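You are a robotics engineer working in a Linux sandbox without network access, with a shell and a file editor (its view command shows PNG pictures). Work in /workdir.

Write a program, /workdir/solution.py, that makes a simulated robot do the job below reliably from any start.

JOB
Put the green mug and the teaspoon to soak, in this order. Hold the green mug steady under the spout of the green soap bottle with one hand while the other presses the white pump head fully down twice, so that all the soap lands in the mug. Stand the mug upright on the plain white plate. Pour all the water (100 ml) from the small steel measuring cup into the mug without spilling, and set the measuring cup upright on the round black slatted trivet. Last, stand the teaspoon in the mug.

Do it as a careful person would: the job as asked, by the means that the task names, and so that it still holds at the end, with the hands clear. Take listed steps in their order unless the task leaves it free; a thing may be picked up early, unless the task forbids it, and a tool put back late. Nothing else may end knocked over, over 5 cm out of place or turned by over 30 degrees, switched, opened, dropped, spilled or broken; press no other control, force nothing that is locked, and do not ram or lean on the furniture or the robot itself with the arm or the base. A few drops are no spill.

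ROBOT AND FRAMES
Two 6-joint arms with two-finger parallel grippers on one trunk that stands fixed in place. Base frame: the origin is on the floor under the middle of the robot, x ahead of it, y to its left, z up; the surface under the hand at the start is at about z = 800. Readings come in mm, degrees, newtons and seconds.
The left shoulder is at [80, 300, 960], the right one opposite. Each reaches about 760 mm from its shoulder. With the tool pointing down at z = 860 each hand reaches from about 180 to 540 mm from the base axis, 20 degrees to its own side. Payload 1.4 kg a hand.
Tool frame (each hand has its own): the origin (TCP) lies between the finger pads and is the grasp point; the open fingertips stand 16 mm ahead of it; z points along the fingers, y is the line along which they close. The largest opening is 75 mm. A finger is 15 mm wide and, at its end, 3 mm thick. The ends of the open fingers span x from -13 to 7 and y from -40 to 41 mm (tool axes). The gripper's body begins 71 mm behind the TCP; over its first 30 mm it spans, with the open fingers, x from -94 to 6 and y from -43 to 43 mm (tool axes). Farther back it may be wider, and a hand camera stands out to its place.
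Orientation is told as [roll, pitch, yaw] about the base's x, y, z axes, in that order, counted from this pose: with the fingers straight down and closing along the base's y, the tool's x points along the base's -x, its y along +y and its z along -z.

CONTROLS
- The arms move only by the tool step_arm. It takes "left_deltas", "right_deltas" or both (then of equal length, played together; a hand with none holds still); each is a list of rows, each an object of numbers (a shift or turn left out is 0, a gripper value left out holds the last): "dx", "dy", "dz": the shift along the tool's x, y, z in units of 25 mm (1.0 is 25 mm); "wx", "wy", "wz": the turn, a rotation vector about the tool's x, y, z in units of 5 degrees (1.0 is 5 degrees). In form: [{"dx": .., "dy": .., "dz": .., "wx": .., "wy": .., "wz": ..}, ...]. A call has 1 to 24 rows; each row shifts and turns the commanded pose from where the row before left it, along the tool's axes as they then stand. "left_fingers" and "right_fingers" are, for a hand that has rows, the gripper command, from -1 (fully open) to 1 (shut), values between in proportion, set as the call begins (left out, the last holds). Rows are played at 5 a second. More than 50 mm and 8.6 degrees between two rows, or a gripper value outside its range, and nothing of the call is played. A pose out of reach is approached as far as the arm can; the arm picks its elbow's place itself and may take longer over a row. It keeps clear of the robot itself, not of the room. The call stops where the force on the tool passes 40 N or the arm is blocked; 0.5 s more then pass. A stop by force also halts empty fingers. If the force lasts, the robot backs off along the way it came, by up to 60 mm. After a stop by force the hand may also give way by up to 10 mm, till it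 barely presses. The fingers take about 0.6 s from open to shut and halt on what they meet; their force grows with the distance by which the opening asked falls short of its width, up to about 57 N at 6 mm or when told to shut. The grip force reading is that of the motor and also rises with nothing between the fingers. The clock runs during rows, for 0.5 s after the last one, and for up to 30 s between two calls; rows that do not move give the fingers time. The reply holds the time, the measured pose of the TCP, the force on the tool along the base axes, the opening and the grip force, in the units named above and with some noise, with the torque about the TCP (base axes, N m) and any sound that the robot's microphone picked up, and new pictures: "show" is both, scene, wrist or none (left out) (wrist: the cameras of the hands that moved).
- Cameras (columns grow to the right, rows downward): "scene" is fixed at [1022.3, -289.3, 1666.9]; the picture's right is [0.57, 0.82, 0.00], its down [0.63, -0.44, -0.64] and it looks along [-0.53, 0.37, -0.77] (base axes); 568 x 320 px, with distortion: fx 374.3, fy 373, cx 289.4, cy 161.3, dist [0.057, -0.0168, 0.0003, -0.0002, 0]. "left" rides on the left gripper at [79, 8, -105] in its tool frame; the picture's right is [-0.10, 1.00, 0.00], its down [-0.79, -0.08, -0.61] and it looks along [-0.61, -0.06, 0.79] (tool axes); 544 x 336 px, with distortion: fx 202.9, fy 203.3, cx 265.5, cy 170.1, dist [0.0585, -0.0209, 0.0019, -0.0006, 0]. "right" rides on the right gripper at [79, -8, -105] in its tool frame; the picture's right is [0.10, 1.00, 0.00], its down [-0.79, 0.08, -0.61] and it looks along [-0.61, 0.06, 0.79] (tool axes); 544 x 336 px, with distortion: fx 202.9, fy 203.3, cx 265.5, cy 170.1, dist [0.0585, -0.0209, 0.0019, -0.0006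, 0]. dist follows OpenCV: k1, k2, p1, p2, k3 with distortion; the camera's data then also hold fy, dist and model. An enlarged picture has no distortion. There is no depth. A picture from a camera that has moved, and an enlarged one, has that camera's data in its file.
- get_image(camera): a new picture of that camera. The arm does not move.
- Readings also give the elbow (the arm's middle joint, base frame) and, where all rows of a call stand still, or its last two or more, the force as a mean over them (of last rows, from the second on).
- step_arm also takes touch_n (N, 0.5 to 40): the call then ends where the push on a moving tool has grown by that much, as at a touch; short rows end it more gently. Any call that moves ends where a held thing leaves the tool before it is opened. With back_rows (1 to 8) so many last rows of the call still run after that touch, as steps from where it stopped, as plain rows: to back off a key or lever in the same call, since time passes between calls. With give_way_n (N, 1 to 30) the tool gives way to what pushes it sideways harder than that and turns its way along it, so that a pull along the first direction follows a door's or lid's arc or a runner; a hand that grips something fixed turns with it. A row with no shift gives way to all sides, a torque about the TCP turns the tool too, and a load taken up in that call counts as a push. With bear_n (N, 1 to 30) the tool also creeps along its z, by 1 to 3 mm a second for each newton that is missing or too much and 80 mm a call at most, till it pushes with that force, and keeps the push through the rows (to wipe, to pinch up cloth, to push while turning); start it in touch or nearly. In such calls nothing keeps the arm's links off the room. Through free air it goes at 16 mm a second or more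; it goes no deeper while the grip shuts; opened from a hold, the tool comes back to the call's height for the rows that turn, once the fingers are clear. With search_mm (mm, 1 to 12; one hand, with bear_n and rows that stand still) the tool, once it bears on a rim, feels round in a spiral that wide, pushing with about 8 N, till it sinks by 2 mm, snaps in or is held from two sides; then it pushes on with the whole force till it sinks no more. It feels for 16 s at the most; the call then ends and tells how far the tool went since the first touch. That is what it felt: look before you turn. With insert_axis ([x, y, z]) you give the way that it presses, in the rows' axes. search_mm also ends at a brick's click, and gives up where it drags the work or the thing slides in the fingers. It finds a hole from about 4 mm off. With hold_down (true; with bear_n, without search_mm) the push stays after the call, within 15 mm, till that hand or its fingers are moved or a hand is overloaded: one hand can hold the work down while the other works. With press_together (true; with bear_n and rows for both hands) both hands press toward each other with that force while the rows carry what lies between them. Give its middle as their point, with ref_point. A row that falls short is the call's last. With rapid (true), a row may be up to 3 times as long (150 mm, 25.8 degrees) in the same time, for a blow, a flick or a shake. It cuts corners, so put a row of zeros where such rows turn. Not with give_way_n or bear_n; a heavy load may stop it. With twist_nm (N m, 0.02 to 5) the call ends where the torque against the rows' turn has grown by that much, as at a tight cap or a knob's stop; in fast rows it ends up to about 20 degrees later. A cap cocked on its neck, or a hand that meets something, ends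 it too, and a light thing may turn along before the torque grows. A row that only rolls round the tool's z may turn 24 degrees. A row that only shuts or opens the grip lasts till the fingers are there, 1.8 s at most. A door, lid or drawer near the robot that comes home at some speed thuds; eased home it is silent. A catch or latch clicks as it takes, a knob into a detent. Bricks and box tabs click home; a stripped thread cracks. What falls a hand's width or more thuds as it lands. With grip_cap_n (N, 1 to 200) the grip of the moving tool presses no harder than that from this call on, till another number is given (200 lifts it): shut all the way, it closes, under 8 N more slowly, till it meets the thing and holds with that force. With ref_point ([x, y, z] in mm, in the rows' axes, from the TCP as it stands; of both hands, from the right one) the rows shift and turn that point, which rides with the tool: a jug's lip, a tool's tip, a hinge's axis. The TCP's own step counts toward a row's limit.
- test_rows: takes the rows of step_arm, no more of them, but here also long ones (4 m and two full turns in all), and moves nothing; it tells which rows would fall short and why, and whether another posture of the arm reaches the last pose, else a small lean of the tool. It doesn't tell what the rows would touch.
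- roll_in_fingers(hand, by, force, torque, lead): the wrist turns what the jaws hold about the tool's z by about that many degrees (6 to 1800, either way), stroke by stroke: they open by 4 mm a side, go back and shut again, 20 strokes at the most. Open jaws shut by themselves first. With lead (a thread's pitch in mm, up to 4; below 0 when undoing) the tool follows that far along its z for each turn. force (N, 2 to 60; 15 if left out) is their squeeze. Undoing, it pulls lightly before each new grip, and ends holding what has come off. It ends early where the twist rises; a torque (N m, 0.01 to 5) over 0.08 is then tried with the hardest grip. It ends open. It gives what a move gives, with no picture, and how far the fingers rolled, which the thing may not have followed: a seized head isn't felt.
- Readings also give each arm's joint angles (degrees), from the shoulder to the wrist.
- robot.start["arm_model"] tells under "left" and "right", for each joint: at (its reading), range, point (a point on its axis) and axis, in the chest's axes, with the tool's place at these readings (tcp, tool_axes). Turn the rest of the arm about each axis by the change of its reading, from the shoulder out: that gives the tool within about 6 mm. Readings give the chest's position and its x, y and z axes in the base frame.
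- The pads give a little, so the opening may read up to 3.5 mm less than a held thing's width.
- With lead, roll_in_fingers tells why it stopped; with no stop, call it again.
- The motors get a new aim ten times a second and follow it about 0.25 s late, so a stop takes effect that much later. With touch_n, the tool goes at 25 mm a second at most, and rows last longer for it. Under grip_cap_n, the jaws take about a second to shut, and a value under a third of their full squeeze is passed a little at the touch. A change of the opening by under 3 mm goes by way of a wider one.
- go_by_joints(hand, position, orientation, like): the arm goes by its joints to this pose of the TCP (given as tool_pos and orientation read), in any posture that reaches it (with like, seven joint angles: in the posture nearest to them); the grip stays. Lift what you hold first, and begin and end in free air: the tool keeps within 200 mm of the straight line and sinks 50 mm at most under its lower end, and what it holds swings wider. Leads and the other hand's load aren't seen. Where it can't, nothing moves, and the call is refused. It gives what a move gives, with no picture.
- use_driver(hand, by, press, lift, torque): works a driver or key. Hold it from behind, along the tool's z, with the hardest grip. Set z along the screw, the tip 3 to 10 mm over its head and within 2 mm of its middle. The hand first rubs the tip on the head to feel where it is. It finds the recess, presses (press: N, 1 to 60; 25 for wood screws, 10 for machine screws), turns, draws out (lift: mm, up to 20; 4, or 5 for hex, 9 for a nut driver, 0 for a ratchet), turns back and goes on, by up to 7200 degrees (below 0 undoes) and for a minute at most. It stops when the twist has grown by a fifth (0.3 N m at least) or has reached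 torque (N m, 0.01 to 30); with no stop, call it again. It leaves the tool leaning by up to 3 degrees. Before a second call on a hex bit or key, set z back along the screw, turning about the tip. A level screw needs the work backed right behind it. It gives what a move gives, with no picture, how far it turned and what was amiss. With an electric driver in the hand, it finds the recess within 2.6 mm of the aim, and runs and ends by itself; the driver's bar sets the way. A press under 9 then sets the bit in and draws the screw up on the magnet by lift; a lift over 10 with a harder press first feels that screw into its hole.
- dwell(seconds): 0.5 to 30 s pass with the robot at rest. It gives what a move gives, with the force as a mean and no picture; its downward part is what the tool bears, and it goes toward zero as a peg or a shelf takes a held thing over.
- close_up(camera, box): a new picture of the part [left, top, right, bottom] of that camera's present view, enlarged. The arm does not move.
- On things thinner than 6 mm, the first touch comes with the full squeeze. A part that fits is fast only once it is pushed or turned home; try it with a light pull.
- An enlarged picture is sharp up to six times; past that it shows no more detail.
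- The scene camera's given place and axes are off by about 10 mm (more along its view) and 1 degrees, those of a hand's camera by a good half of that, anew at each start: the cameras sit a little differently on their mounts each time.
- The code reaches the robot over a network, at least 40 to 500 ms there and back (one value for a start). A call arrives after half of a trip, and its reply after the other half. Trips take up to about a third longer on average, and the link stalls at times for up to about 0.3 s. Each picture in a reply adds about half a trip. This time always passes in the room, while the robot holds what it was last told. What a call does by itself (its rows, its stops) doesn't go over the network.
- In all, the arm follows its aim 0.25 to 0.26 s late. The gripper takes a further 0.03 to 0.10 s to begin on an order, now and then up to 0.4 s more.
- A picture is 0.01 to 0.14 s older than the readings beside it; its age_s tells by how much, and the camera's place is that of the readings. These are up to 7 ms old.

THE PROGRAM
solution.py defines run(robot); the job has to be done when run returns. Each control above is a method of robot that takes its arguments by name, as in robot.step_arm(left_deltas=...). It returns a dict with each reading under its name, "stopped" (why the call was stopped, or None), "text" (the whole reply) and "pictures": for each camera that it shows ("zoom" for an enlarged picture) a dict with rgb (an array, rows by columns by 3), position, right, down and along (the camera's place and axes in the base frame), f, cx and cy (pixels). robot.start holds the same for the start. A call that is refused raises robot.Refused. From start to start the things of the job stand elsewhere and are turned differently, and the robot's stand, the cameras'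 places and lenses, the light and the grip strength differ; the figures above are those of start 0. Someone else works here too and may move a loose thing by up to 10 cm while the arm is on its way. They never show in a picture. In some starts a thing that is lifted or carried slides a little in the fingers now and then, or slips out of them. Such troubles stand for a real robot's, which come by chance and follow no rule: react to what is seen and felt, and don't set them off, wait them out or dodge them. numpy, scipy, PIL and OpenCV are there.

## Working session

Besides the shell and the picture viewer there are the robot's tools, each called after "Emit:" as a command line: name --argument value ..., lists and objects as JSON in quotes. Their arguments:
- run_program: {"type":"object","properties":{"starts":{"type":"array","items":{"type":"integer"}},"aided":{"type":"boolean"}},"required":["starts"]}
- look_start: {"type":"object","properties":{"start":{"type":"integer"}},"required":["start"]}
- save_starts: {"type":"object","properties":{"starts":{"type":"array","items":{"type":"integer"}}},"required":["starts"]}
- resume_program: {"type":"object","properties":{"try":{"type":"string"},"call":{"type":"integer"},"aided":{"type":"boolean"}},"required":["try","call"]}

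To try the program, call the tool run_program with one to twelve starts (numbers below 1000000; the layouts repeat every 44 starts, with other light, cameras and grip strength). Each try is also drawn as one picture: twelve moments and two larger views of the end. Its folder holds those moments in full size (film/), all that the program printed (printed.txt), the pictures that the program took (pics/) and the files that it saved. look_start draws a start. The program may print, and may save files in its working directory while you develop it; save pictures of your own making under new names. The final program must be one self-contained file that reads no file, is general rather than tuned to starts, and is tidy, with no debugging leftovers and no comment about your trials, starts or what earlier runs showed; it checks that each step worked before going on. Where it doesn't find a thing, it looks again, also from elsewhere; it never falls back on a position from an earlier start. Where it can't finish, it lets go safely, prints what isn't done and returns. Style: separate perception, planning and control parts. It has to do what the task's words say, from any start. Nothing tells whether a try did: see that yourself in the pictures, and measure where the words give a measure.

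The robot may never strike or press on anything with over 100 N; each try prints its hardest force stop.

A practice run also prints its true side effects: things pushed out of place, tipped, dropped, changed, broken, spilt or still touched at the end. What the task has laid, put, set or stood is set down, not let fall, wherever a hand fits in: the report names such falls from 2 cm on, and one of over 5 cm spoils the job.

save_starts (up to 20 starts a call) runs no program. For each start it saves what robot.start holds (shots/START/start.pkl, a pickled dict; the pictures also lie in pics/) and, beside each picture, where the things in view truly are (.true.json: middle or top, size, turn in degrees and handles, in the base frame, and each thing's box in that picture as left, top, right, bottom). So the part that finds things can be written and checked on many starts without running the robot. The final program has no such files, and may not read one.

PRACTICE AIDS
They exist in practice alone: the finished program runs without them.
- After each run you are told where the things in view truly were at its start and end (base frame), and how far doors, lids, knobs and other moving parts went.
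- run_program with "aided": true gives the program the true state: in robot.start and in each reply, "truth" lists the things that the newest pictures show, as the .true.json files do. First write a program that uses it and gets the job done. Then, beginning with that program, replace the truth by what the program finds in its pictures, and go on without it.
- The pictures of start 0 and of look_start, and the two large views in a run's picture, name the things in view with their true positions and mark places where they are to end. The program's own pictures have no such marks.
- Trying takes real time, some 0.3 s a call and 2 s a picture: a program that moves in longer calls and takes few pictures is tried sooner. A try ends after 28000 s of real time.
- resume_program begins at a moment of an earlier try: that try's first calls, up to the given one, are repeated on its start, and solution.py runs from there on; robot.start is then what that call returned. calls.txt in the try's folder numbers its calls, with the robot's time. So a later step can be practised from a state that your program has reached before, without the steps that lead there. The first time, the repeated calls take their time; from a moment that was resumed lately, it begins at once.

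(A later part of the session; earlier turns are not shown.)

View /workdir/view/a.png

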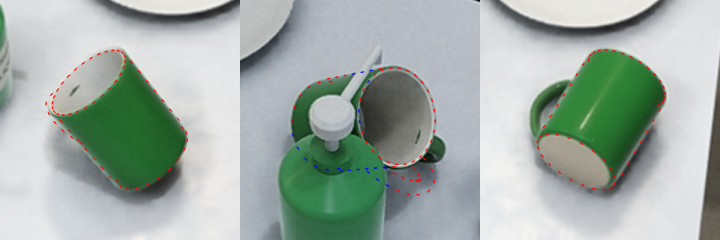

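```bash
cd /workdir; ls; ls src exp | head -100; cat build.py; cat exp/resume_tail.py
```

```text
build.py
exp
pics
runs
shots
solution.py
src
start0
tools
view
exp:
__pycache__
armdraw.py
base21.py
calib.py
cam.py
collect.py
crops.py
data.py
dbg1.py
dbg2.py
dev_055.py
devhooks.py
edgetest.py
final_051.py
final_055.py
final_059.py
final_066.py
fingers.py
fitcam.py
fitcmp.py
fitfing.py
fitmodel.py
fitmodel2.py
fitreg.py
free.py
heights.py
held.py
kin.py
lay.py
lying_plan.py
lying_see.py
mv.py
ov.py
pitchtest.py
plan2.py
plantest.py
pour.py
ptest.py
ptest2.py
pumptest.py
recovertest.py
replay.py
resume_tail.py
rolltest.py
sagtest.py
selfan.py
selfprobe.py
show.py
spoontest.py
src_059
src_066
stand_data.py
stand_new.py
stand_pool.py
stand_sets.py
stand_show.py
stand_show2.py
stand_single.py
state.pkl
stats.py
swingstat.py
swingtest.py
t127.py
t248.py
t248b.py
t49.py
t50.py
t51.py
t52.py
t53.py
t54.py
t55.py
t56.py
t60.py
t61.py
t62.py
t63.py
trailtest.py
worst.py
wristdraw.py
wristfind.py

src:
__pycache__
a_geometry.py
a_models.py
b_perception.py
c_planning.py
d_control.py
e_job.py
import sys,re
parts=['a_geometry','a_models','b_perception','c_planning','d_control','e_job']
dev='dev' in sys.argv
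out=[]
for p in parts:
    lines=open(f'/workdir/src/{p}.py').read().split('\n')
    lines=[l for l in lines if not ('# dev-only' in l and (l.startswith('from ') or not dev))]
    out.append('\n'.join(lines).strip('\n'))
text='\n\n\n'.join(out)+'\n'
if dev: text+='\n\n'+open('/workdir/exp/devhooks.py').read()
open('/workdir/solution.py','w').write(text)
compile(text,'solution.py','exec');print(len(text.split('\n')),'lines',('DEV' if dev else 'FINAL'))

# ---- resume test: begin anew from a moment at which the mug lies on its side ----
_run2=run
_sv=Scout.survey
def _sv2(s):
    s.last_place['mug']=np.array(NEAR(s.robot));_sv(s)
Scout.survey=_sv2
def NEAR(r): return [340.,-220.,850.] if r.start['right_tool_pos'][1]<-100 else [500.,50.,850.]
_ds=Job.do_step
def _ds2(J):
    if len(J.finished)>=STEPS: raise GiveUp('test over')
    _ds(J)
Job.do_step=_ds2
STEPS=2
def run(robot):
    class R:
        Refused=robot.Refused
        def __getattr__(s,k): return getattr(robot,k)
    r=R();st=dict(robot.dwell(seconds=0.5));st['pictures']={c:robot.get_image(camera=c)['pictures'][c] for c in('scene','left','right')};r.start=st
    _run2(r)
```

```bash
cd /workdir; diff -ru exp/src_066 src -x __pycache__ | head -400
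```

```text
diff -ru -x __pycache__ exp/src_066/a_geometry.py src/a_geometry.py
--- exp/src_066/a_geometry.py	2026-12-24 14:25:34.539997075 +0000
+++ src/a_geometry.py	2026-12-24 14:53:07.771247869 +0000
@@ -124,6 +124,11 @@
     return pose[2, 3] < TABLE_Z + 4.0 and lean_of(pose) < 3.0
 
 
+def lies(pose):
+    """Whether a vessel has fallen over."""
+    return lean_of(pose) > 30.0
+
+
 def stood_up(poses, level):
     """Where things with these poses stand once they are let go on a level."""
     return standing(poses[..., 0, 3], poses[..., 1, 3], yaw_of(poses), level)
diff -ru -x __pycache__ exp/src_066/a_models.py src/a_models.py
--- exp/src_066/a_models.py	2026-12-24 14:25:34.539692716 +0000
+++ src/a_models.py	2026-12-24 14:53:07.772302992 +0000
@@ -92,4 +92,6 @@
     "roll": Solid(((56, 0, 230),)),
     "jug": Solid(((62, 0, 145),)),
 }
+# A fallen mug rests propped on its handle, or on its side.
+FALLEN_MUG = np.array([shift([0, 0, -2]) @ turn("y", 41.0) @ shift([-37, 0, 0]), shift([-MUG_HEIGHT / 2, 0, MUG_RADIUS]) @ turn("y", 90.0)])
 STANDING_SPOON = Solid(((58, MUG_HEIGHT, 138),))
diff -ru -x __pycache__ exp/src_066/b_perception.py src/b_perception.py
--- exp/src_066/b_perception.py	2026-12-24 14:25:34.539853945 +0000
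+++ src/b_perception.py	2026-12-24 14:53:07.772979012 +0000
@@ -492,6 +492,7 @@
     FIT = {"mug": 0.45, "cup": 0.42, "spoon": 0.38, "bottle": 0.42, "plate": 0.25, "trivet": 0.55, "roll": 0.33, "jug": 0.33}
     FIRST_FIT = {"mug": 0.5, "cup": 0.55, "spoon": 0.6, "bottle": 0.45, "plate": 0.45, "trivet": 0.7, "roll": 0.55, "jug": 0.62}
     SLID_FIT = {"mug": 0.52, "cup": 0.55, "spoon": 0.62}
+    FALLEN_FIT = 0.6
     WORK_RADIUS, PICKING_REACH, TOO_NEAR = 530.0, 740.0, 115.0
     DETAIL = {"mug": 0.45, "cup": 0.45, "spoon": 0.62, "bottle": 0.42}
     YAWS = np.arange(0.0, 360.0, 4.0)
@@ -705,6 +706,25 @@
         self.see(view, name)
         return True
 
+    def find_fallen_mug(self, view, near):
+        """Search round a place for the mug where it has fallen over; if it is there, the belief has it from now on."""
+        spots = self.table.spots(near, 170.0)
+        spots = spots[(np.round(spots / Table.STEP) % 2 == 0).all(1)]
+        if not len(spots):
+            return
+        eye, outline = self._hide_others(view, "mug"), Outline.of("mug", turned=False)
+        places = standing(*spots.T[..., None], self.YAWS[::4], TABLE_Z + self._ground(np.c_[spots, 0 * spots[:, 0]])[:, None])
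+        blur, spread = np.clip(5.0 * view.f / length(carry(eye, near)), 2.0, 7.0), np.diag(np.square([5.0, 7.0, 6.0, 7.0, 3.0, 5.0]))
+        matches = [(pose, match(view, outline, eye @ pose, spread, self.rng)) for poses in places.reshape(-1, 4, 4) @ FALLEN_MUG[:, None]
+                   for pose in poses[peaks(poses[:, :3, 3], evidence(*view.judge(outline, eye @ poses, blur)), 15.0, 5)]]
+        pose, found = max(matches, key=lambda pair: evidence(pair[1].fit, pair[1].share))
+        self.last = self.first = found  # dev-only
+        if found.fit > self.FALLEN_FIT and found.share > 0.5:
+            self.belief.place("mug", pose @ twist(found.step * [1, 1, 1, 1, 1, 0]), [15.0, 20.0, 20.0, 5.0, 4.0, 5.0])
+            if lean_of(pose) > 65.0:
+                self.turn_votes["mug"] = np.zeros(len(self.YAWS))
+            self.see(view, "mug")
+
     def likely_spots(self, name):
         """The things of the job stand round the bottle; where a look-alike was found, the thing is not."""
         if name == "roll":
diff -ru -x __pycache__ exp/src_066/c_planning.py src/c_planning.py
--- exp/src_066/c_planning.py	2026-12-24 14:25:34.540210121 +0000
+++ src/c_planning.py	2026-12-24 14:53:07.773767690 +0000
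@@ -59,6 +59,7 @@
         self.drums, self.clouds = [("mast", MAST, False)], []
         for name, (solid, pose) in belief.obstacles().items():
             if name not in without and belief.holder.get(name) != side:
+                solid = Solid((), solid.filled()) if lies(pose) else solid
                 (x, y, z), berth = pose[:3, 3], self.BERTH.get(name, 0.0)
                 self.drums += [(name, (x, y, radius + berth, z + bottom, z + top + berth), name in hollow) for radius, bottom, top in solid.drums]
                 self.clouds += [(name, move_beads(pose, solid.beads))] if len(solid.beads) else []
@@ -331,8 +332,8 @@
         self.hold = self.meant if self.hold is None else self.hold
 
     def approaches(self, pose):
-        """Tool poses from which the closing fingers get this hold on a thing."""
-        return pose @ self.wobbles @ self.meant
+        """Ways of the tool, down the thing's own axis, to poses from which the closing fingers get this hold."""
+        return pose @ descents(self.wobbles @ self.meant)
 
     def sag(self):
         """How far the thing has turned between the fingers."""
@@ -613,14 +614,15 @@
         return ahead, doing, None if spare is None else placing + lying
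 
     def picks(self, name, stations):
-        """Ways to take a thing up, the best first, as (side, grasp, tool pose)."""
+        """Ways to take a thing up, the best first, as (side, grasp, tool pose). A fallen mug is taken well over the table."""
         spaces, pose, options = self._spaces(name), self.belief.pose(name), []
         holds = [(side, grasp) for side in SIDES for grasp in GRASPS[name]]
         supports = () if on_table(pose) else tuple(PROFILES)
         for side, grasp in holds:
-            tools = grasp.approaches(pose)
-            costs = grasp.cost + grasp.wobble_costs + spaces[side].strain(descents(tools), grasp.opening, ignore=supports)
-            options.append((costs.min() + self.letdowns[side, grasp], tools[costs.argmin()]))
+            paths = grasp.approaches(pose)
+            costs = grasp.cost + grasp.wobble_costs + spaces[side].strain(paths, grasp.opening, ignore=supports)
+            costs[lies(pose) & (paths[:, -1, 2, 3] < TABLE_Z + 35.0)] = np.inf
+            options.append((costs.min() + self.letdowns[side, grasp], paths[costs.argmin(), -1]))
         taking = np.array([cost for cost, _ in options])
         able, totals = np.flatnonzero(np.isfinite(taking)), np.full(len(holds), np.inf)
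         totals[able] = taking[able] + self._costs_ahead(name, stations, [holds[i] for i in able])[0]
diff -ru -x __pycache__ exp/src_066/e_job.py src/e_job.py
--- exp/src_066/e_job.py	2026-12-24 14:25:34.540517461 +0000
+++ src/e_job.py	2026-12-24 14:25:34.567918756 +0000
@@ -95,6 +95,12 @@
         fresh = np.min([np.full(len(spots), 170.0)] + [length(spots - place[:2]) for place in searched], axis=0)
         return np.r_[spots[np.argmax(10.0 * fresh - length(spots - guess[:2]))], TABLE_Z] if len(spots) else guess
 
+    def search(self, view, name):
+        """Search a view for a thing that is not known. A mug that has been lost may have fallen over."""
+        self.sight.find_missing(view, (name,))
+        if name == "mug" and name in self.last_place and name not in self.belief.anchor:
+            self.sight.find_fallen_mug(view, self.last_place[name])
+
     def lose(self, name, decoy=False):
         """Forget where a thing was; with decoy, something else was taken for it."""
         self.last_place[name] = self.belief.pose(name)[:3, 3]
@@ -118,12 +124,12 @@
                 for side in SIDES:
                     if self.mover.held(side) is None:
                         self.mover.park(side)
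-                self.sight.find_missing(self.sight.overview(), (name,))
+                self.search(self.sight.overview(), name)
             if name not in belief.anchor:
                 searched.append(self.place_to_search(name, searched))
             view = self.look_at(belief.pose(name)[:3, 3] if name in belief.anchor else searched[-1], earlier)
             if view is not None:
-                self.sight.find_missing(view, (name,))
+                self.search(view, name)
                 verdict = self.observe(view).get(name, True)
                 doubts = 0 if verdict else doubts + 1
                 if verdict is False or doubts > 2:
@@ -253,7 +259,7 @@
 
     def seated(self, name, support):
         offset = (self.belief.pose(name) - self.belief.pose(support))[:2, 3]
-        return length(offset) < SOLIDS[support].drums[0][0] - 45.0
+        return length(offset) < SOLIDS[support].drums[0][0] - 45.0 and not lies(self.belief.pose(name))
 
     def review(self):
         """Take a step up again if its thing no longer stands on its support."""
@@ -317,7 +323,7 @@
             self.mover.park(other_side(side))
             if abs(self.arms[side].opening - grasp.opening) > 3.0:
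                 self.arms[side].fingers(grasp.opening)
-            if self.mover.go_to(side, raised(tool, HOVER), lambda: self.scout.check(side, (name,))):
+            if self.mover.go_to(side, self.belief.pose(name) @ raised(relative, HOVER), lambda: self.scout.check(side, (name,))):
                 return side, grasp, relative
         self.scout.sure.discard(name)
         self.scout.locate(name)
@@ -333,16 +339,16 @@
             self.scout.lose(name, decoy=seen is False)
             raise Trouble(f"the {name} is not seen under the hand")
         for height in (HOVER - 8.0, lowest):
-            mover.aim(side, raised(belief.pose(name) @ relative, height))
+            mover.aim(side, belief.pose(name) @ raised(relative, height))
             self.scout.check(side, (name,))
-        mover.aim(side, raised(belief.pose(name) @ relative, lowest))
+        mover.aim(side, belief.pose(name) @ raised(relative, lowest))
         if name == "spoon":
             arm.load_point = FINGERTIP
             mover.glide(side, belief.pose(name) @ relative, 0.2, load=-1.8)
         arm.fingers(0.0)
         if not self.has_grip(side):
             arm.fingers(self.grasp.opening)
-            mover.glide(side, raised(mover.goal(side), HOVER), load=0.0)
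+            mover.glide(side, belief.pose(name) @ raised(relative, HOVER), load=0.0)
             self.scout.sure.discard(name)
             raise Trouble(f"the fingers missed the {name}")
         off = untwist(inverse(relative) @ inverse(belief.pose(name)) @ belief.tool(side))
@@ -351,7 +357,9 @@
         self.lift(side, name)
 
     def lift(self, side, name):
-        mover, start, level = self.mover, self.mover.goal(side), self.belief.pose(name)[2, 3]
+        mover, start, seat = self.mover, self.mover.goal(side), self.belief.pose(name)
+        if lies(seat) and self.strokes:
+            self.doubts.append(f"the {name} fell over with soap in it")
         self.taken_at = start
         if name != "spoon":
             self.arms[side].load_point = carry(self.belief.local(name), CENTRE_OF_MASS[name])
@@ -361,9 +369,9 @@
         if name == "spoon":
             self.look_for_roll(side)
         self.scout.check(side, (name,))
-        if name != "spoon" and self.present_grasp(name).has_slid():
+        if name != "spoon" and not lies(seat) and self.present_grasp(name).has_slid():
             landing, resting = self.present_grasp(name).touchdown(SOLIDS[name].drums[0][0])
-            self.release(side, stood_up(mover.goal(side) @ inverse(landing), level), landing, resting)
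+            self.release(side, stood_up(mover.goal(side) @ inverse(landing), seat[2, 3]), landing, resting)
             raise Trouble(f"the {name} slid in the fingers")
 
     def bring(self, side, station, costs, watched=()):
```

```bash
cd /workdir; cat exp/lying_see.py; cat exp/devhooks.py | head -120; sed -n 440,500p src/b_perception.py
```

```text
from held import *
from e_job import *
import json,os,time
from PIL import Image
def pic(f):
    p=json.load(open(f[:-4]+'.json'));p['rgb']=np.array(Image.open(f).convert('RGB'));return p
def overview(run):
    f=sorted(glob.glob(f'/workdir/runs/{run}/pics/*_zoom.png'),key=lambda s:int(s.split('/')[-1].split('_')[0]))[-9:]
    return View('scene',[pic(x) for x in f])
def one(a):
    run,brun,near,ns=a;out=[];ims=[]
    d=pickle.load(open(sorted(glob.glob(f'/workdir/runs/{brun}/track*.pkl'))[ns[0]],'rb'));B=mkbelief(d);B.anchor.pop('mug',None)
    for sd in SIDES: B.joints[sd]=PARK[sd]
    S=Sight(None,B);v=overview(run);t=time.time();S.find_fallen_mug(v,np.array(near))
    out.append('%s fit %.2f/%.1f %.0fs'%(run,S.first.fit,S.first.share,time.time()-t))
    if 'mug' not in B.anchor: return out,ims
    P=B.pose('mug');out.append('  centre %s lean %d yaw %d votes %s'%(carry(P,CEN['mug']),lean_of(P),yaw_of(P),list(S.turn_votes)))
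    c=np.int32(v.pixels(carry(inverse(B.camera('scene'))@P,[0,0,47.]))*1.5);ims.append(draw(v,S,['mug'])[c[1]-120:c[1]+120,c[0]-120:c[0]+120])
    if run==brun:
        for f in sorted(glob.glob(f'/workdir/runs/{brun}/track*.pkl'))[ns[0]:ns[1]]:
            d=pickle.load(open(f,'rb'));B2=mkbelief(d);B2.place('mug',P,[6,6,6,3,3,4]);S2=Sight(None,B2);S2.last=None;v2=mkview(d);r=S2.track(v2,'mug')
            out.append('   %s %s %s'%(d['camera'],r,'' if S2.last is None else '%.2f/%.1f lean %d'%(S2.last.fit,S2.last.share,lean_of(B2.pose('mug')))))
    Pl=Planner(B,S.table);Pl.table.survey(v,S._hide(v),np.zeros((0,4)));pk=Pl.picks('mug',[SoapStation(Pl),seat_station(B,'mug','plate')])
    out.append('  picks %d %s %s'%(len(pk),Pl.totals[:3],[(sd,int(azimuth_of(g.meant[:3,3])),int(180-lean_of(g.meant)),int(180-lean_of(t))) for sd,g,t in pk[:3]]))
    return out,ims
from multiprocessing import Pool
R=Pool(2).map(one,[('067_start275','067_start275',[340,-220,850.],(7,15)),('065_start264','065_start264',[500,50,850.],(19,27)),('066_start275','067_start275',[340,-220,850.],(7,8))],1)
for o,_ in R: print('\n'.join(o))
Image.fromarray(np.hstack([i for _,ims in R for i in ims])).save('/workdir/view/a.png')
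# ---- dev hooks (logging only) ----
import time as _time, traceback as _tb, os as _os, pickle as _pk
np.set_printoptions(precision=1,suppress=True,linewidth=220)
COLLECT=False;_LOG=None;_BL=[];_HELD=set();_TR={};_N=[0];_CLK=[0.]
def _p(*a): print('%6.1f'%_CLK[0],*a,file=_LOG,flush=True)
_NAMES={'mug':'mug','cup':'measuring cup','spoon':'teaspoon','plate':'side plate','trivet':'trivet','bottle':'soap bottle'}
_CEN={'mug':(19,0,47.5),'cup':(43.5,0,26),'spoon':(47,0,7),'plate':(0,0,10),'trivet':(0,0,9),'bottle':(0,0,66)}
def _err(B,name):
    t=_TR.get(_NAMES.get(name))
    if t is None or name not in B.anchor: return ''
    P=B.pose(name);e=carry(P,_CEN[name])-t['centre']
    return 'err%s y%d tilt %d/%s'%(e.round().astype(int),wrap(yaw_of(P)+180*(name=='spoon')-t['yaw']) if name in('mug','cup','spoon') else 0,lean_of(P),t.get('tilt'))
class _Proxy:
    def __init__(s,r): s._r=r;s.start=r.start;s.Refused=r.Refused;s._note(r.start)
    def _note(s,r):
        if 'clock' in r: _CLK[0]=r['clock']
        for t in r.get('truth') or ():
            o=_TR.get(t['name']);_TR[t['name']]=t
            if o and _BL and _LOG and t['name'] not in('soap pump','spatula'):
                d=np.subtract(t['centre'],o['centre']);n={v:k for k,v in _NAMES.items()}.get(t['name'])
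                if (length(d)>2.5 or abs(wrap(t.get('yaw',0)-o.get('yaw',0)))>3) and n not in _BL[0].holder and n not in _HELD: _p('MOVED',t['name'],d,wrap(t.get('yaw',0)-o.get('yaw',0)))
            if _BL: _HELD.discard({v:k for k,v in _NAMES.items()}.get(t['name']))
        if _BL: _HELD.update(_BL[0].holder)
    def __getattr__(s,k):
        f=getattr(s._r,k)
        def g(**kw):
            r=f(**kw);s._note(r)
            if k=='step_arm':
                sd='left' if 'left_deltas' in kw else 'right'
                _p('      step',sd[0],len(kw[sd+'_deltas']),np.array(r[sd+'_tool_pos']),'w',r[sd+'_gripper_width'],'F',np.array(r[sd+'_contact_force']),r['stopped'] or '',*[l for l in r['text'].split('\n') if 'sound' in l.lower() or 'short' in l.lower() or 'heard' in l.lower()])
            if k=='test_rows' and 'short' in r['text']: _p('SHORT',r['text'][:200])
            return r
        return g
def _wrap(cls,name,after=None,before=None):
    f=getattr(cls,name)
    def g(self,*a,**k):
        if before: before(self,*a,**k)
        r=f(self,*a,**k)
        if after: after(self,r,*a,**k)
        return r
    setattr(cls,name,g)
def _draw(view,S):
    sc=1 if view.size[0]>700 else 1.5
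    im=cv2.resize(view.rgb,None,fx=sc,fy=sc,interpolation=cv2.INTER_CUBIC);B=S.belief
    for name in B.anchor:
        eye=S._hide_others(view,name);o=Outline.of(name);px,nr,dp,fc=view.project(o,(eye@B.pose(name))[None])
        seen=view.cover[view.cells(px[0])]>dp[0]
        for p,n,f,m,s,d in zip(px[0],nr[0],fc[0],o.marks,seen,dp[0]):
            if not f or d<20 or abs(p).max()>5000: continue
            p=(p+.5)*sc-.5;t=np.array([-n[1],n[0]])*1.5*sc
            if m[7]==0: cv2.line(im,tuple(np.int32((p-t)*16)),tuple(np.int32((p+t)*16)),(255,0,0) if s else (0,0,255),1,cv2.LINE_AA,4)
    _N[0]+=1;cv2.imwrite('v%03d.jpg'%_N[0],im[...,::-1],[cv2.IMWRITE_JPEG_QUALITY,88]);return _N[0]
_FITS={}
def _see_before(S,view,name,shifted=None,fits=None): S.last=None
def _see_after(S,r,view,name,shifted=None,fits=None):
    if shifted is None: _FITS.setdefault(name,[]).append('-' if S.last is None else '%s%.2f/%.1f/%d'%({True:'',False:'F',None:'?'}[r],S.last.fit,S.last.share,S.last.surprise))
_wrap(Sight,'see',_see_after,_see_before)
def _track_after(S,r,view,*a):
    _p('   view',_draw(view,S),view.camera,' '.join('%s:%s'%(k,','.join(v)) for k,v in _FITS.items() if set(v)!={'-'}),list(S.turn_votes) or '');_FITS.clear()
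def _track_before(S,view,names=Sight.ORDER,steady=()):
    _pk.dump(dict(belief=dict(S.belief.__dict__,last_stood={}),table=None,camera=view.camera,png=cv2.imencode('.png',view.rgb)[1],f=view.f,centre=view.centre,blank=np.packbits(view.blank),names=names,steady=steady,votes=S.turn_votes,truth=_TR,n=_N[0]+1,t=_CLK[0]),open('track%03d.pkl'%(_N[0]+1),'wb'))
_wrap(Sight,'track_all',_track_after,_track_before)
_wrap(Sight,'find',lambda S,r,view,name,*a:_p('   find',view.camera,name,r,'%.2f/%.1f'%(S.first.fit,S.first.share) if hasattr(S,'first') else '',_err(S.belief,name)))
_wrap(Sight,'find_fallen_mug',lambda S,r,view,near:_p('   fallen',view.camera,'mug' in S.belief.anchor,'%.2f/%.1f'%(S.first.fit,S.first.share),_err(S.belief,'mug'),_draw(view,S)))
_wrap(Sight,'choose_hold',lambda S,r,views,*a:_p('   hold',[_draw(v,S) for v in views],r,np.round(np.array(S.results)*100),_err(S.belief,'spoon')))
_wrap(Sight,'spoon_stands',lambda S,r,sg:_p('  spoon_stands',len(sg),r))
def _collect(sc,tag):
    mouth,earlier,out=carry(sc.belief.pose('mug'),MUG_HEIGHT*UP),[],[]
    for sd in SIDES: sc.mover.park(sd)
    for attempt in range(6):
        v=sc.look_at(mouth,earlier) if attempt else sc.sight.scene_view(mouth,130.)
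        ok=v is not None and sc.observe(v).get('mug')
        _p('  collect',tag,attempt,ok)
        if ok:
            mug=sc.sight._hide(v,('mug','plate'))@shift(sc.belief.pose('mug')[:3,3])
            out.append(dict(camera=v.camera,png=cv2.imencode('.png',v.rgb)[1],f=v.f,centre=v.centre,blank=np.packbits(v.blank),cover=v.cover.astype(np.float16),mug=mug))
    _pk.dump(out,open('set_%s.pkl'%tag,'wb'))
if COLLECT:
    _wrap(Scout,'spoon_stands',lambda s,r:_collect(s,'pos'))
    _DONE=[]
    def _before_step(J):
        if J.steps[0].thing=='spoon' and not _DONE: _DONE.append(1);_collect(J.scout,'neg')
    _wrap(Job,'do_step',before=_before_step)
_wrap(Scout,'check',lambda s,r,side,names:_p('  check',side,r,*['| %s %s'%(n,_err(s.belief,n)) for n in names]))
def _surv(s,r):
    _BL[:]=[s.belief]
    for n in s.belief.anchor: _p('  have',n,s.belief.pose(n)[:2,3],'%d'%yaw_of(s.belief.pose(n)),n in s.sure,_err(s.belief,n))
    for sd in SIDES: _p('  cal',sd,s.belief._part((sd,'offset'),None),s.belief._part((sd,'base'),None)[:3])
    tb=s.sight.table;cv2.imwrite('table.png',np.uint8(np.dstack([tb.inside*120,np.minimum(tb._room*2,255),(tb._clutter==0)*255]))[::-1,::-1])
_wrap(Scout,'survey',_surv)
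_wrap(Scout,'look_at',before=lambda s,p,e:_p('look_at',p))
_wrap(Router,'route',lambda s,r,a,b:_p('    route',s.space.side,None if r is None else len(r),'m%d'%s.margin,'gaps',s.end_gaps,'to',b))
def _weight(s):
    u=s._sag(s.joints,1.0);return float(u@(s.joints-s.aim+s.lead)/(u@u))
Arm.weight=_weight
_wrap(Arm,'settle',lambda s,r,*a:_p('    settled',s.side,'miss %.1f W %.1f'%(s.miss(),s.weight())))
_wrap(Job,'reach_over',lambda s,r,name,st:_p('PICK',name,r[0],GRASPS[name].index(r[1]),s.planner.totals[:3],untwist(r[2]@inverse(r[1].meant))[3:]))
_wrap(Job,'bring',lambda s,r,side,st,c,*a:_p('BROUGHT',st.name,type(st).__name__,st.meets,r,'%.1f'%c[r or 0]))
_wrap(Job,'on_pump',lambda s,r,side,touch:_p('  on_pump',r,carry(s.belief.tool(side),FINGERTIP)-carry(touch,FINGERTIP),'tilt %d'%(180-lean_of(touch))))
def _rec(s):
    _p('RECOVER',_N[0]);_pk.dump((dict(s.belief.__dict__,last_stood={}),s.sight.table.__dict__),open('belief%d.pkl'%_N[0],'wb'))
_wrap(Job,'recover',before=_rec)
_oi=Trouble.__init__
def _ti(self,*a): _p('TROUBLE',*a);_oi(self,*a)
Trouble.__init__=_ti
_run=run
def run(robot):
    global _LOG
    cv2.setNumThreads(1);_LOG=open('log.txt','w');t0=_time.process_time()
    try: _run(_Proxy(robot))
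    except Exception: _tb.print_exc(file=_LOG);print('CRASH',_tb.format_exc()[-400:])
    _p('cpu',_time.process_time()-t0);_LOG.close()
    def __init__(self):
        self.inside = self.IN_REACH
        self._room = np.zeros(self.inside.shape, np.float32)
        self._clutter = np.full(self.inside.shape, 999.0, np.float32)

    def survey(self, view, eye, shading):
        """Map it from a view in which the known things and the arms have been hidden; shadows lie under some beads."""
        cells = view.cells(view.pixels(carry(eye, np.dstack([self.GRID, np.full(self.inside.shape, TABLE_Z)]))))
        known, colour = np.isfinite(view.cover[cells]), view.rgb[cells].astype(float) + 1.0
        plain = (view.cues[cells][..., PLAIN] > 128) & ~known
        light = colour.mean(-1)
        top = np.median(colour[plain & (light >= np.percentile(light[plain], 75))], axis=0)
        ratio = colour / top
        alike = plain & (ratio.min(-1) > 0.68) & (ratio.min(-1) > 0.9 * ratio.max(-1))
        count, labels = cv2.connectedComponents(np.uint8(self._grow(alike, -6.0)), connectivity=4)
        bright = np.bincount(labels[ratio.min(-1) > 0.88], minlength=count)[1:]
        bare = self._grow(np.isin(labels, 1 + np.flatnonzero(bright > 0.1 * bright.max())), 6.0)
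        hull = cv2.fillConvexPoly(np.zeros(bare.shape, np.uint8), cv2.convexHull(cv2.findNonZero(np.uint8(bare))), 1) > 0
        shaded = np.zeros(hull.shape, bool)
        shaded[self._cells(shading)] = True
        strange = self._grow(hull, -15.0) & ~alike & ~self._grow(known, 20.0) & ~self._grow(shaded, 45.0)
        labels = cv2.connectedComponents(np.uint8(self._grow(self._grow(strange, -6.0), 6.0)))[1]
        strange = (labels > 0) & (np.bincount(labels.ravel())[labels] * self.STEP ** 2 > self.SPECK_AREA) | view.blank[cells]
        self.inside = self._grow(hull, 15.0) & self.IN_REACH
        self._clutter = self._distance(strange & (np.cumsum(bare, axis=0) * self.STEP > 60.0))
        self._room = self._distance(~hull | strange)

    def _distance(self, mask):
        return np.minimum(cv2.distanceTransform(np.uint8(~mask), cv2.DIST_L2, 5), 200.0) * self.STEP

    def _grow(self, mask, by):
        return self._distance(mask) <= by if by > 0 else self._distance(~mask) > -by

    def _cells(self, points):
        index = np.int32((points[..., :2] - self.CORNER) / self.STEP + 0.5)
        return tuple(np.clip(index[..., i], 0, self.inside.shape[i] - 1) for i in (0, 1))

    def spots(self, near=None, within=np.inf):
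        return self.GRID[self.inside & (True if near is None else length(self.GRID - near[:2]) < within)]

    def room(self, points):
        """How far these points lie from the table's edge and from unknown things."""
        return self._room[self._cells(points)]

    def clutter_distance(self, points):
        return np.hypot(self._clutter[self._cells(points)], np.maximum(points[..., 2] - TABLE_Z - self.CLUTTER_HEIGHT, 0.0))


class Sight:
    """Takes pictures, finds the things in them and keeps the belief up to date."""

    ORDER = ("bottle", "trivet", "plate", "mug", "roll", "jug", "cup", "spoon")
    FIT = {"mug": 0.45, "cup": 0.42, "spoon": 0.38, "bottle": 0.42, "plate": 0.25, "trivet": 0.55, "roll": 0.33, "jug": 0.33}
    FIRST_FIT = {"mug": 0.5, "cup": 0.55, "spoon": 0.6, "bottle": 0.45, "plate": 0.45, "trivet": 0.7, "roll": 0.55, "jug": 0.62}
    SLID_FIT = {"mug": 0.52, "cup": 0.55, "spoon": 0.62}
    FALLEN_FIT = 0.6
    WORK_RADIUS, PICKING_REACH, TOO_NEAR = 530.0, 740.0, 115.0
    DETAIL = {"mug": 0.45, "cup": 0.45, "spoon": 0.62, "bottle": 0.42}
    YAWS = np.arange(0.0, 360.0, 4.0)
    GRAZING = np.tan(np.radians(24.0))
```

```bash
cd /workdir; sed -n 500,728p src/b_perception.py
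```

```text
    def __init__(self, robot, belief):
        self.robot, self.belief = robot, belief
        self.table, self.rng = Table(), np.random.default_rng(0)
        self.turn_votes, self.decoys, self.glimpses = {}, {name: [] for name in SOLIDS}, {name: [] for name in SOLIDS}

    def rest(self, seconds):
        self.belief.read(self.robot.dwell(seconds=seconds))

    def hand_view(self, side):
        self.rest(0.5)
        return View(side, [self.robot.get_image(camera=side)["pictures"][side]])

    def _zoom(self, centre, part):
        """An enlarged part of the scene camera's picture."""
        size = np.array(self.robot.start["pictures"]["scene"]["rgb"].shape[1::-1])
        corner = np.clip(np.asarray(centre) - part / 2.0, 0.0, 1.0 - part)
        box = [int(round(n)) for n in np.r_[corner * size, (corner + part) * size]]
        return self.robot.close_up(camera="scene", box=box)["pictures"]["zoom"]

    def overview(self):
        return View("scene", [self._zoom((u, v), 0.4) for u in (0.2, 0.5, 0.8) for v in (0.2, 0.5, 0.8)])

    def scene_view(self, point, reach):
        """The scene camera's view of what lies within some reach of a point."""
        picture, inside = self.robot.start["pictures"]["scene"], carry(inverse(self.belief.camera("scene")), point)
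        size, scale = np.array(picture["rgb"].shape[1::-1]), picture["f"] / inside[2]
        centre = (inside[:2] * scale + (picture["cx"], picture["cy"])) / size
        return View("scene", [self._zoom(centre, float(np.clip(2.0 * reach * scale / size[1], 0.2, 0.5)))])

    def _match(self, view, outline, function):
        pose, jacobian = self.belief.linearise(function)
        spread = jacobian @ self.belief.spread @ jacobian.T + 1e-6 * np.eye(6)
        return match(view, outline, pose, spread, self.rng), jacobian

    def _hide(self, view, without=()):
        eye = inverse(self.belief.camera(view.camera))
        view.hide([move_beads(eye, part) for part in self.belief.parts(without)])
        return eye

    def _hide_others(self, view, name):
        return self._hide(view, (name, "plate", "trivet"))

    def _outline(self, name):
        held = name in self.belief.holder
        return Outline.of(name, turned=name not in self.turn_votes, on_table=not held and on_table(self.belief.pose(name)), held=held)

    def _match_thing(self, view, name):
        self._hide_others(view, name)
        return self._match(view, self._outline(name), lambda x: inverse(self.belief.camera(view.camera, x)) @ self.belief.pose(name, x))

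    def see_fingers(self, view):
        """Learn how a hand's camera sits on its mount from the fingers in its picture."""
        belief, side = self.belief, view.camera
        view.hide([])
        found, jacobian = self._match(view, Outline.of_fingers(belief.opening[side]),
                                      lambda x: inverse(belief.camera(side, x)) @ belief.tool(side, x))
        if found.fit > 0.6:
            belief.absorb(jacobian, found)
        return found.fit > 0.6

    def see(self, view, name, shifted=None, fits=FIT):
        """Look for a thing where it is believed to be: True, False, or None if the view can't tell.

        With shifted, it may lie off by about that much.
        """
        if shifted is not None:
            spread = self.belief.spread.copy()
            self.belief.shake(name, shifted)
            verdict = self.see(view, name, fits=fits)
            self.belief.spread = self.belief.spread if verdict else spread
            return verdict
        belief = self.belief
        expected = self._hide_others(view, name) @ belief.pose(name)
        detail = view.f / max(expected[2, 3], 1.0) / self.DETAIL.get(name, 0.35)
        if view.judge(self._outline(name), expected[None], 1.5)[1][0] < 0.25 or detail < 0.7:
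            return None
        found, jacobian = self._match_thing(view, name)
        self.last = found  # dev-only
        if found.share < (0.3 if name in belief.holder else 0.4):
            return None
        if found.fit < fits[name] or found.surprise > 25.0:
            gone = found.fit < 0.6 * self.FIT[name] or found.surprise > 25.0
            return False if gone and detail > 1.0 and found.share > 0.6 and expected[2, 3] > self.TOO_NEAR else None
        belief.absorb(jacobian, found)
        if name in self.turn_votes:
            self._vote_on_turn(view, name)
        return True

    def _vote_on_turn(self, view, name):
        """Add up over views where a thing's handle or spout points, till one way stands out."""
        belief = self.belief
        poses = inverse(belief.camera(view.camera)) @ belief.pose(name) @ turn("z", self.YAWS)
        blur = np.clip(1.5 * view.f / poses[0, 2, 3], 1.5, 3.0)
        votes = self.turn_votes[name] = self.turn_votes[name] + evidence(*view.judge(Outline.of(name, body=False), poses, blur))
        best = self.YAWS[votes.argmax()]
        if votes.max() > max(votes[np.abs(wrap(self.YAWS - best)) > 25.0].max(), 0.0) + 0.3:
            del self.turn_votes[name]
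            belief.define(name, lambda x: belief.local(name, x) @ turn("z", best), [0, 0, 0, 0, 0, 4.0])
            self.see(view, name)

    def track(self, view, name, steady=False):
        """Like see, but follow a thing that has slid in the fingers or been moved on the table, unless it is steady."""
        belief = self.belief
        if steady:
            return self.see(view, name) or None
        if name in belief.holder:
            return (self.see(view, name, [1.5, 0.5, 1.5, 1.0, 2.0, 1.0])
                    or self.see(view, name, [7.0, 1.5, 7.0, 3.0, 10.0, 3.0], self.SLID_FIT))
        place, turns = belief.pose(name)[:3, 3], bool(MARKS[name][1])
        verdict = self.see(view, name, [0.6, 0.6, 0.0, 0.0, 0.0, 0.6 * turns])
        if verdict or self._grazing(view, place):
            return verdict or None
        if self.see(view, name, [6.0, 6.0, 1.0, 0.5, 0.5, 6.0 * turns], self.FIRST_FIT | self.SLID_FIT):
            return True
        spots = self.table.spots(place, 135.0)
        return None if verdict is None else self.find(view, name, spots[~self._grazing(view, spots)])

    def _grazing(self, view, places):
        """Whether a view meets the table at too flat an angle at these places."""
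        eye = self.belief.camera(view.camera)[:3, 3]
        return eye[2] - TABLE_Z < self.GRAZING * length(places[..., :2] - eye[:2])

    def track_all(self, view, names=ORDER, steady=()):
        return {name: self.track(view, name, name in steady) for name in self.ORDER if name in names and name in self.belief.anchor}

    def choose_hold(self, views, name, poses, doubt, favours=0.0):
        """Take the one among these poses in the tool's frame that a held thing shows, with some favour for likely ones."""
        belief, merits = self.belief, []
        for pose in poses:
            belief.hold(name, belief.holder[name], pose, doubt)
            found = [self._match_thing(view, name)[0] for view in views]
            merits.append(sum(evidence(one.fit, one.share) - 0.006 * one.surprise for one in found))
        self.results = merits  # dev-only
        belief.hold(name, belief.holder[name], poses[np.argmax(np.add(merits, favours))], doubt)
        for view in views:
            self.see(view, name)

    def mouth_in(self, view):
        """The unturned pose of the mug in a view, from which its rim is blotted out, as that looks much like a spoon's handle."""
        mug = self._hide(view, ("mug", "plate")) @ shift(self.belief.pose("mug")[:3, 3])
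        view.blot(carry(mug, arc(37.4, 94.6)), 5.0)
        return mug

    def spoon_stands(self, sightings):
        """Whether several views, each given with the mug's pose in it, show a spoon's handle at the same place over the rim."""
        outline = Outline(marks([(0, 0, -12), (0, 0, 40)], 14, 2.8).astype(np.float32))
        around, skew, lean = (grid.ravel() for grid in np.mgrid[:360:3.0, -30:31:10.0, 14:45:6.0])
        poses = turn("z", around) @ shift([MUG_RADIUS - 6.0, 0.0, MUG_HEIGHT]) @ turn("z", skew) @ turn("y", lean)
        merit = sum(evidence(*view.judge(outline, mug @ poses, 1.5)) for view, mug in sightings)
        spread = np.diag(np.square([1.5, 1.5, 0.1, 3.0, 3.0, 0.1]))
        for pose in poses[peaks(carry(poses, 20.0 * UP), merit, 5.0, 6)]:
            found = [match(view, outline, mug @ pose, spread, self.rng) for view, mug in sightings]
            if sum(ramp(one.fit * one.share, 0.15, 0.42) for one in found) >= 2.0:
                return True
        return False

    def _ground(self, points):
        """How high over the table a thing would rest at these places."""
        heights = np.zeros(points.shape[:-1])
        for name in PROFILES.keys() & self.belief.anchor.keys():
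            heights = np.maximum(heights, np.interp(length((points - self.belief.pose(name)[:3, 3])[..., :2]), *PROFILES[name], right=0.0))
        return heights

    def _resting(self, name, spots, yaws):
        poses = standing(spots[..., 0], spots[..., 1], yaws).reshape(-1, 4, 4)
        if name in CARRIED:
            near, far = (self._ground(carry(poses, [along, 0.0, 0.0])) for along in (0.0, 110.0 * (name == "spoon")))
            poses = poses @ shift(np.outer(near, UP)) @ turn("y", np.degrees(np.arctan2(near - far, 110.0)))
        return poses

    def _candidates(self, view, name, spots):
        """The best poses among these spots: first by the round body alone, then in every turn."""
        eye = self._hide_others(view, name)
        poses = eye @ self._resting(name, spots, 0.0)
        blur = np.clip(3.0 * view.f / np.median(length(poses[:, :3, 3])), 1.5, 5.0)
        fit, share = view.judge(Outline.of(name, turned=False), poses, blur)
        merit = np.where(share > 0.3, np.sqrt(share) * (fit + 0.5), -9.0)
        spots = spots[peaks(spots, merit, *((6.0, 250) if name == "spoon" else (15.0, 20)))]
        poses = self._resting(name, spots[:, None], self.YAWS if MARKS[name][1] else np.zeros(1))
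        merit = evidence(*view.judge(Outline.of(name), eye @ poses, blur))
        poses = poses[peaks(carry(poses, [60.0, 0, 0]), merit, 15.0, 6)]
        spread = np.diag(np.square([4.0, 4.0, 4.0, 1.0, 1.0, 3.0]))
        return [(pose, match(view, Outline.of(name), eye @ pose, spread, self.rng)) for pose in poses]

    def find(self, view, name, spots):
        """Search these spots for a thing; if it is there, the belief has it from now on."""
        belief = self.belief
        for other in set(belief.anchor) - set(belief.holder) - {name}:
            stacked = {name, other} & set(CARRIED) and {name, other} & set(PROFILES)
            if SOLIDS[other].drums and not stacked:
                room = SOLIDS[other].drums[0][0] + (SOLIDS[name].drums[0][0] if SOLIDS[name].drums else 15.0)
                spots = spots[length(spots - belief.pose(other)[:2, 3]) > room - 12.0]
        if not len(spots):
            return False
        pose, found = max(self._candidates(view, name, spots), key=lambda pair: evidence(pair[1].fit, pair[1].share))
        self.last = self.first = found  # dev-only
        if found.fit < self.FIRST_FIT[name] or found.share < 0.4:
            if found.fit > 0.7 * self.FIRST_FIT[name] and found.share > 0.3:
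                self.glimpses[name].append((found.fit, pose[:3, 3]))
            return False
        rocking = 1.0 + 8.0 * (name == "spoon" and not on_table(pose))
        belief.place(name, pose @ twist(found.step * [1, 1, 0, 0, 0, 1]),
                     [25.0, 25.0, 0.3 * rocking, 0.3 * rocking, 0.3 * rocking, 8.0 if name == "spoon" else 0.1])
        if name in CORES:
            self.turn_votes[name] = np.zeros(len(self.YAWS))
        self.see(view, name)
        return True

    def find_fallen_mug(self, view, near):
        """Search round a place for the mug where it has fallen over; if it is there, the belief has it from now on."""
        spots = self.table.spots(near, 170.0)
        spots = spots[(np.round(spots / Table.STEP) % 2 == 0).all(1)]
        if not len(spots):
            return
        eye, outline = self._hide_others(view, "mug"), Outline.of("mug", turned=False)
        places = standing(*spots.T[..., None], self.YAWS[::4], TABLE_Z + self._ground(np.c_[spots, 0 * spots[:, 0]])[:, None])
        blur, spread = np.clip(5.0 * view.f / length(carry(eye, near)), 2.0, 7.0), np.diag(np.square([5.0, 7.0, 6.0, 7.0, 3.0, 5.0]))
        matches = [(pose, match(view, outline, eye @ pose, spread, self.rng)) for poses in places.reshape(-1, 4, 4) @ FALLEN_MUG[:, None]
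                   for pose in poses[peaks(poses[:, :3, 3], evidence(*view.judge(outline, eye @ poses, blur)), 15.0, 5)]]
        pose, found = max(matches, key=lambda pair: evidence(pair[1].fit, pair[1].share))
        self.last = self.first = found  # dev-only
        if found.fit > self.FALLEN_FIT and found.share > 0.5:
            self.belief.place("mug", pose @ twist(found.step * [1, 1, 1, 1, 1, 0]), [15.0, 20.0, 20.0, 5.0, 4.0, 5.0])
            if lean_of(pose) > 65.0:
                self.turn_votes["mug"] = np.zeros(len(self.YAWS))
            self.see(view, "mug")

    def likely_spots(self, name):
```

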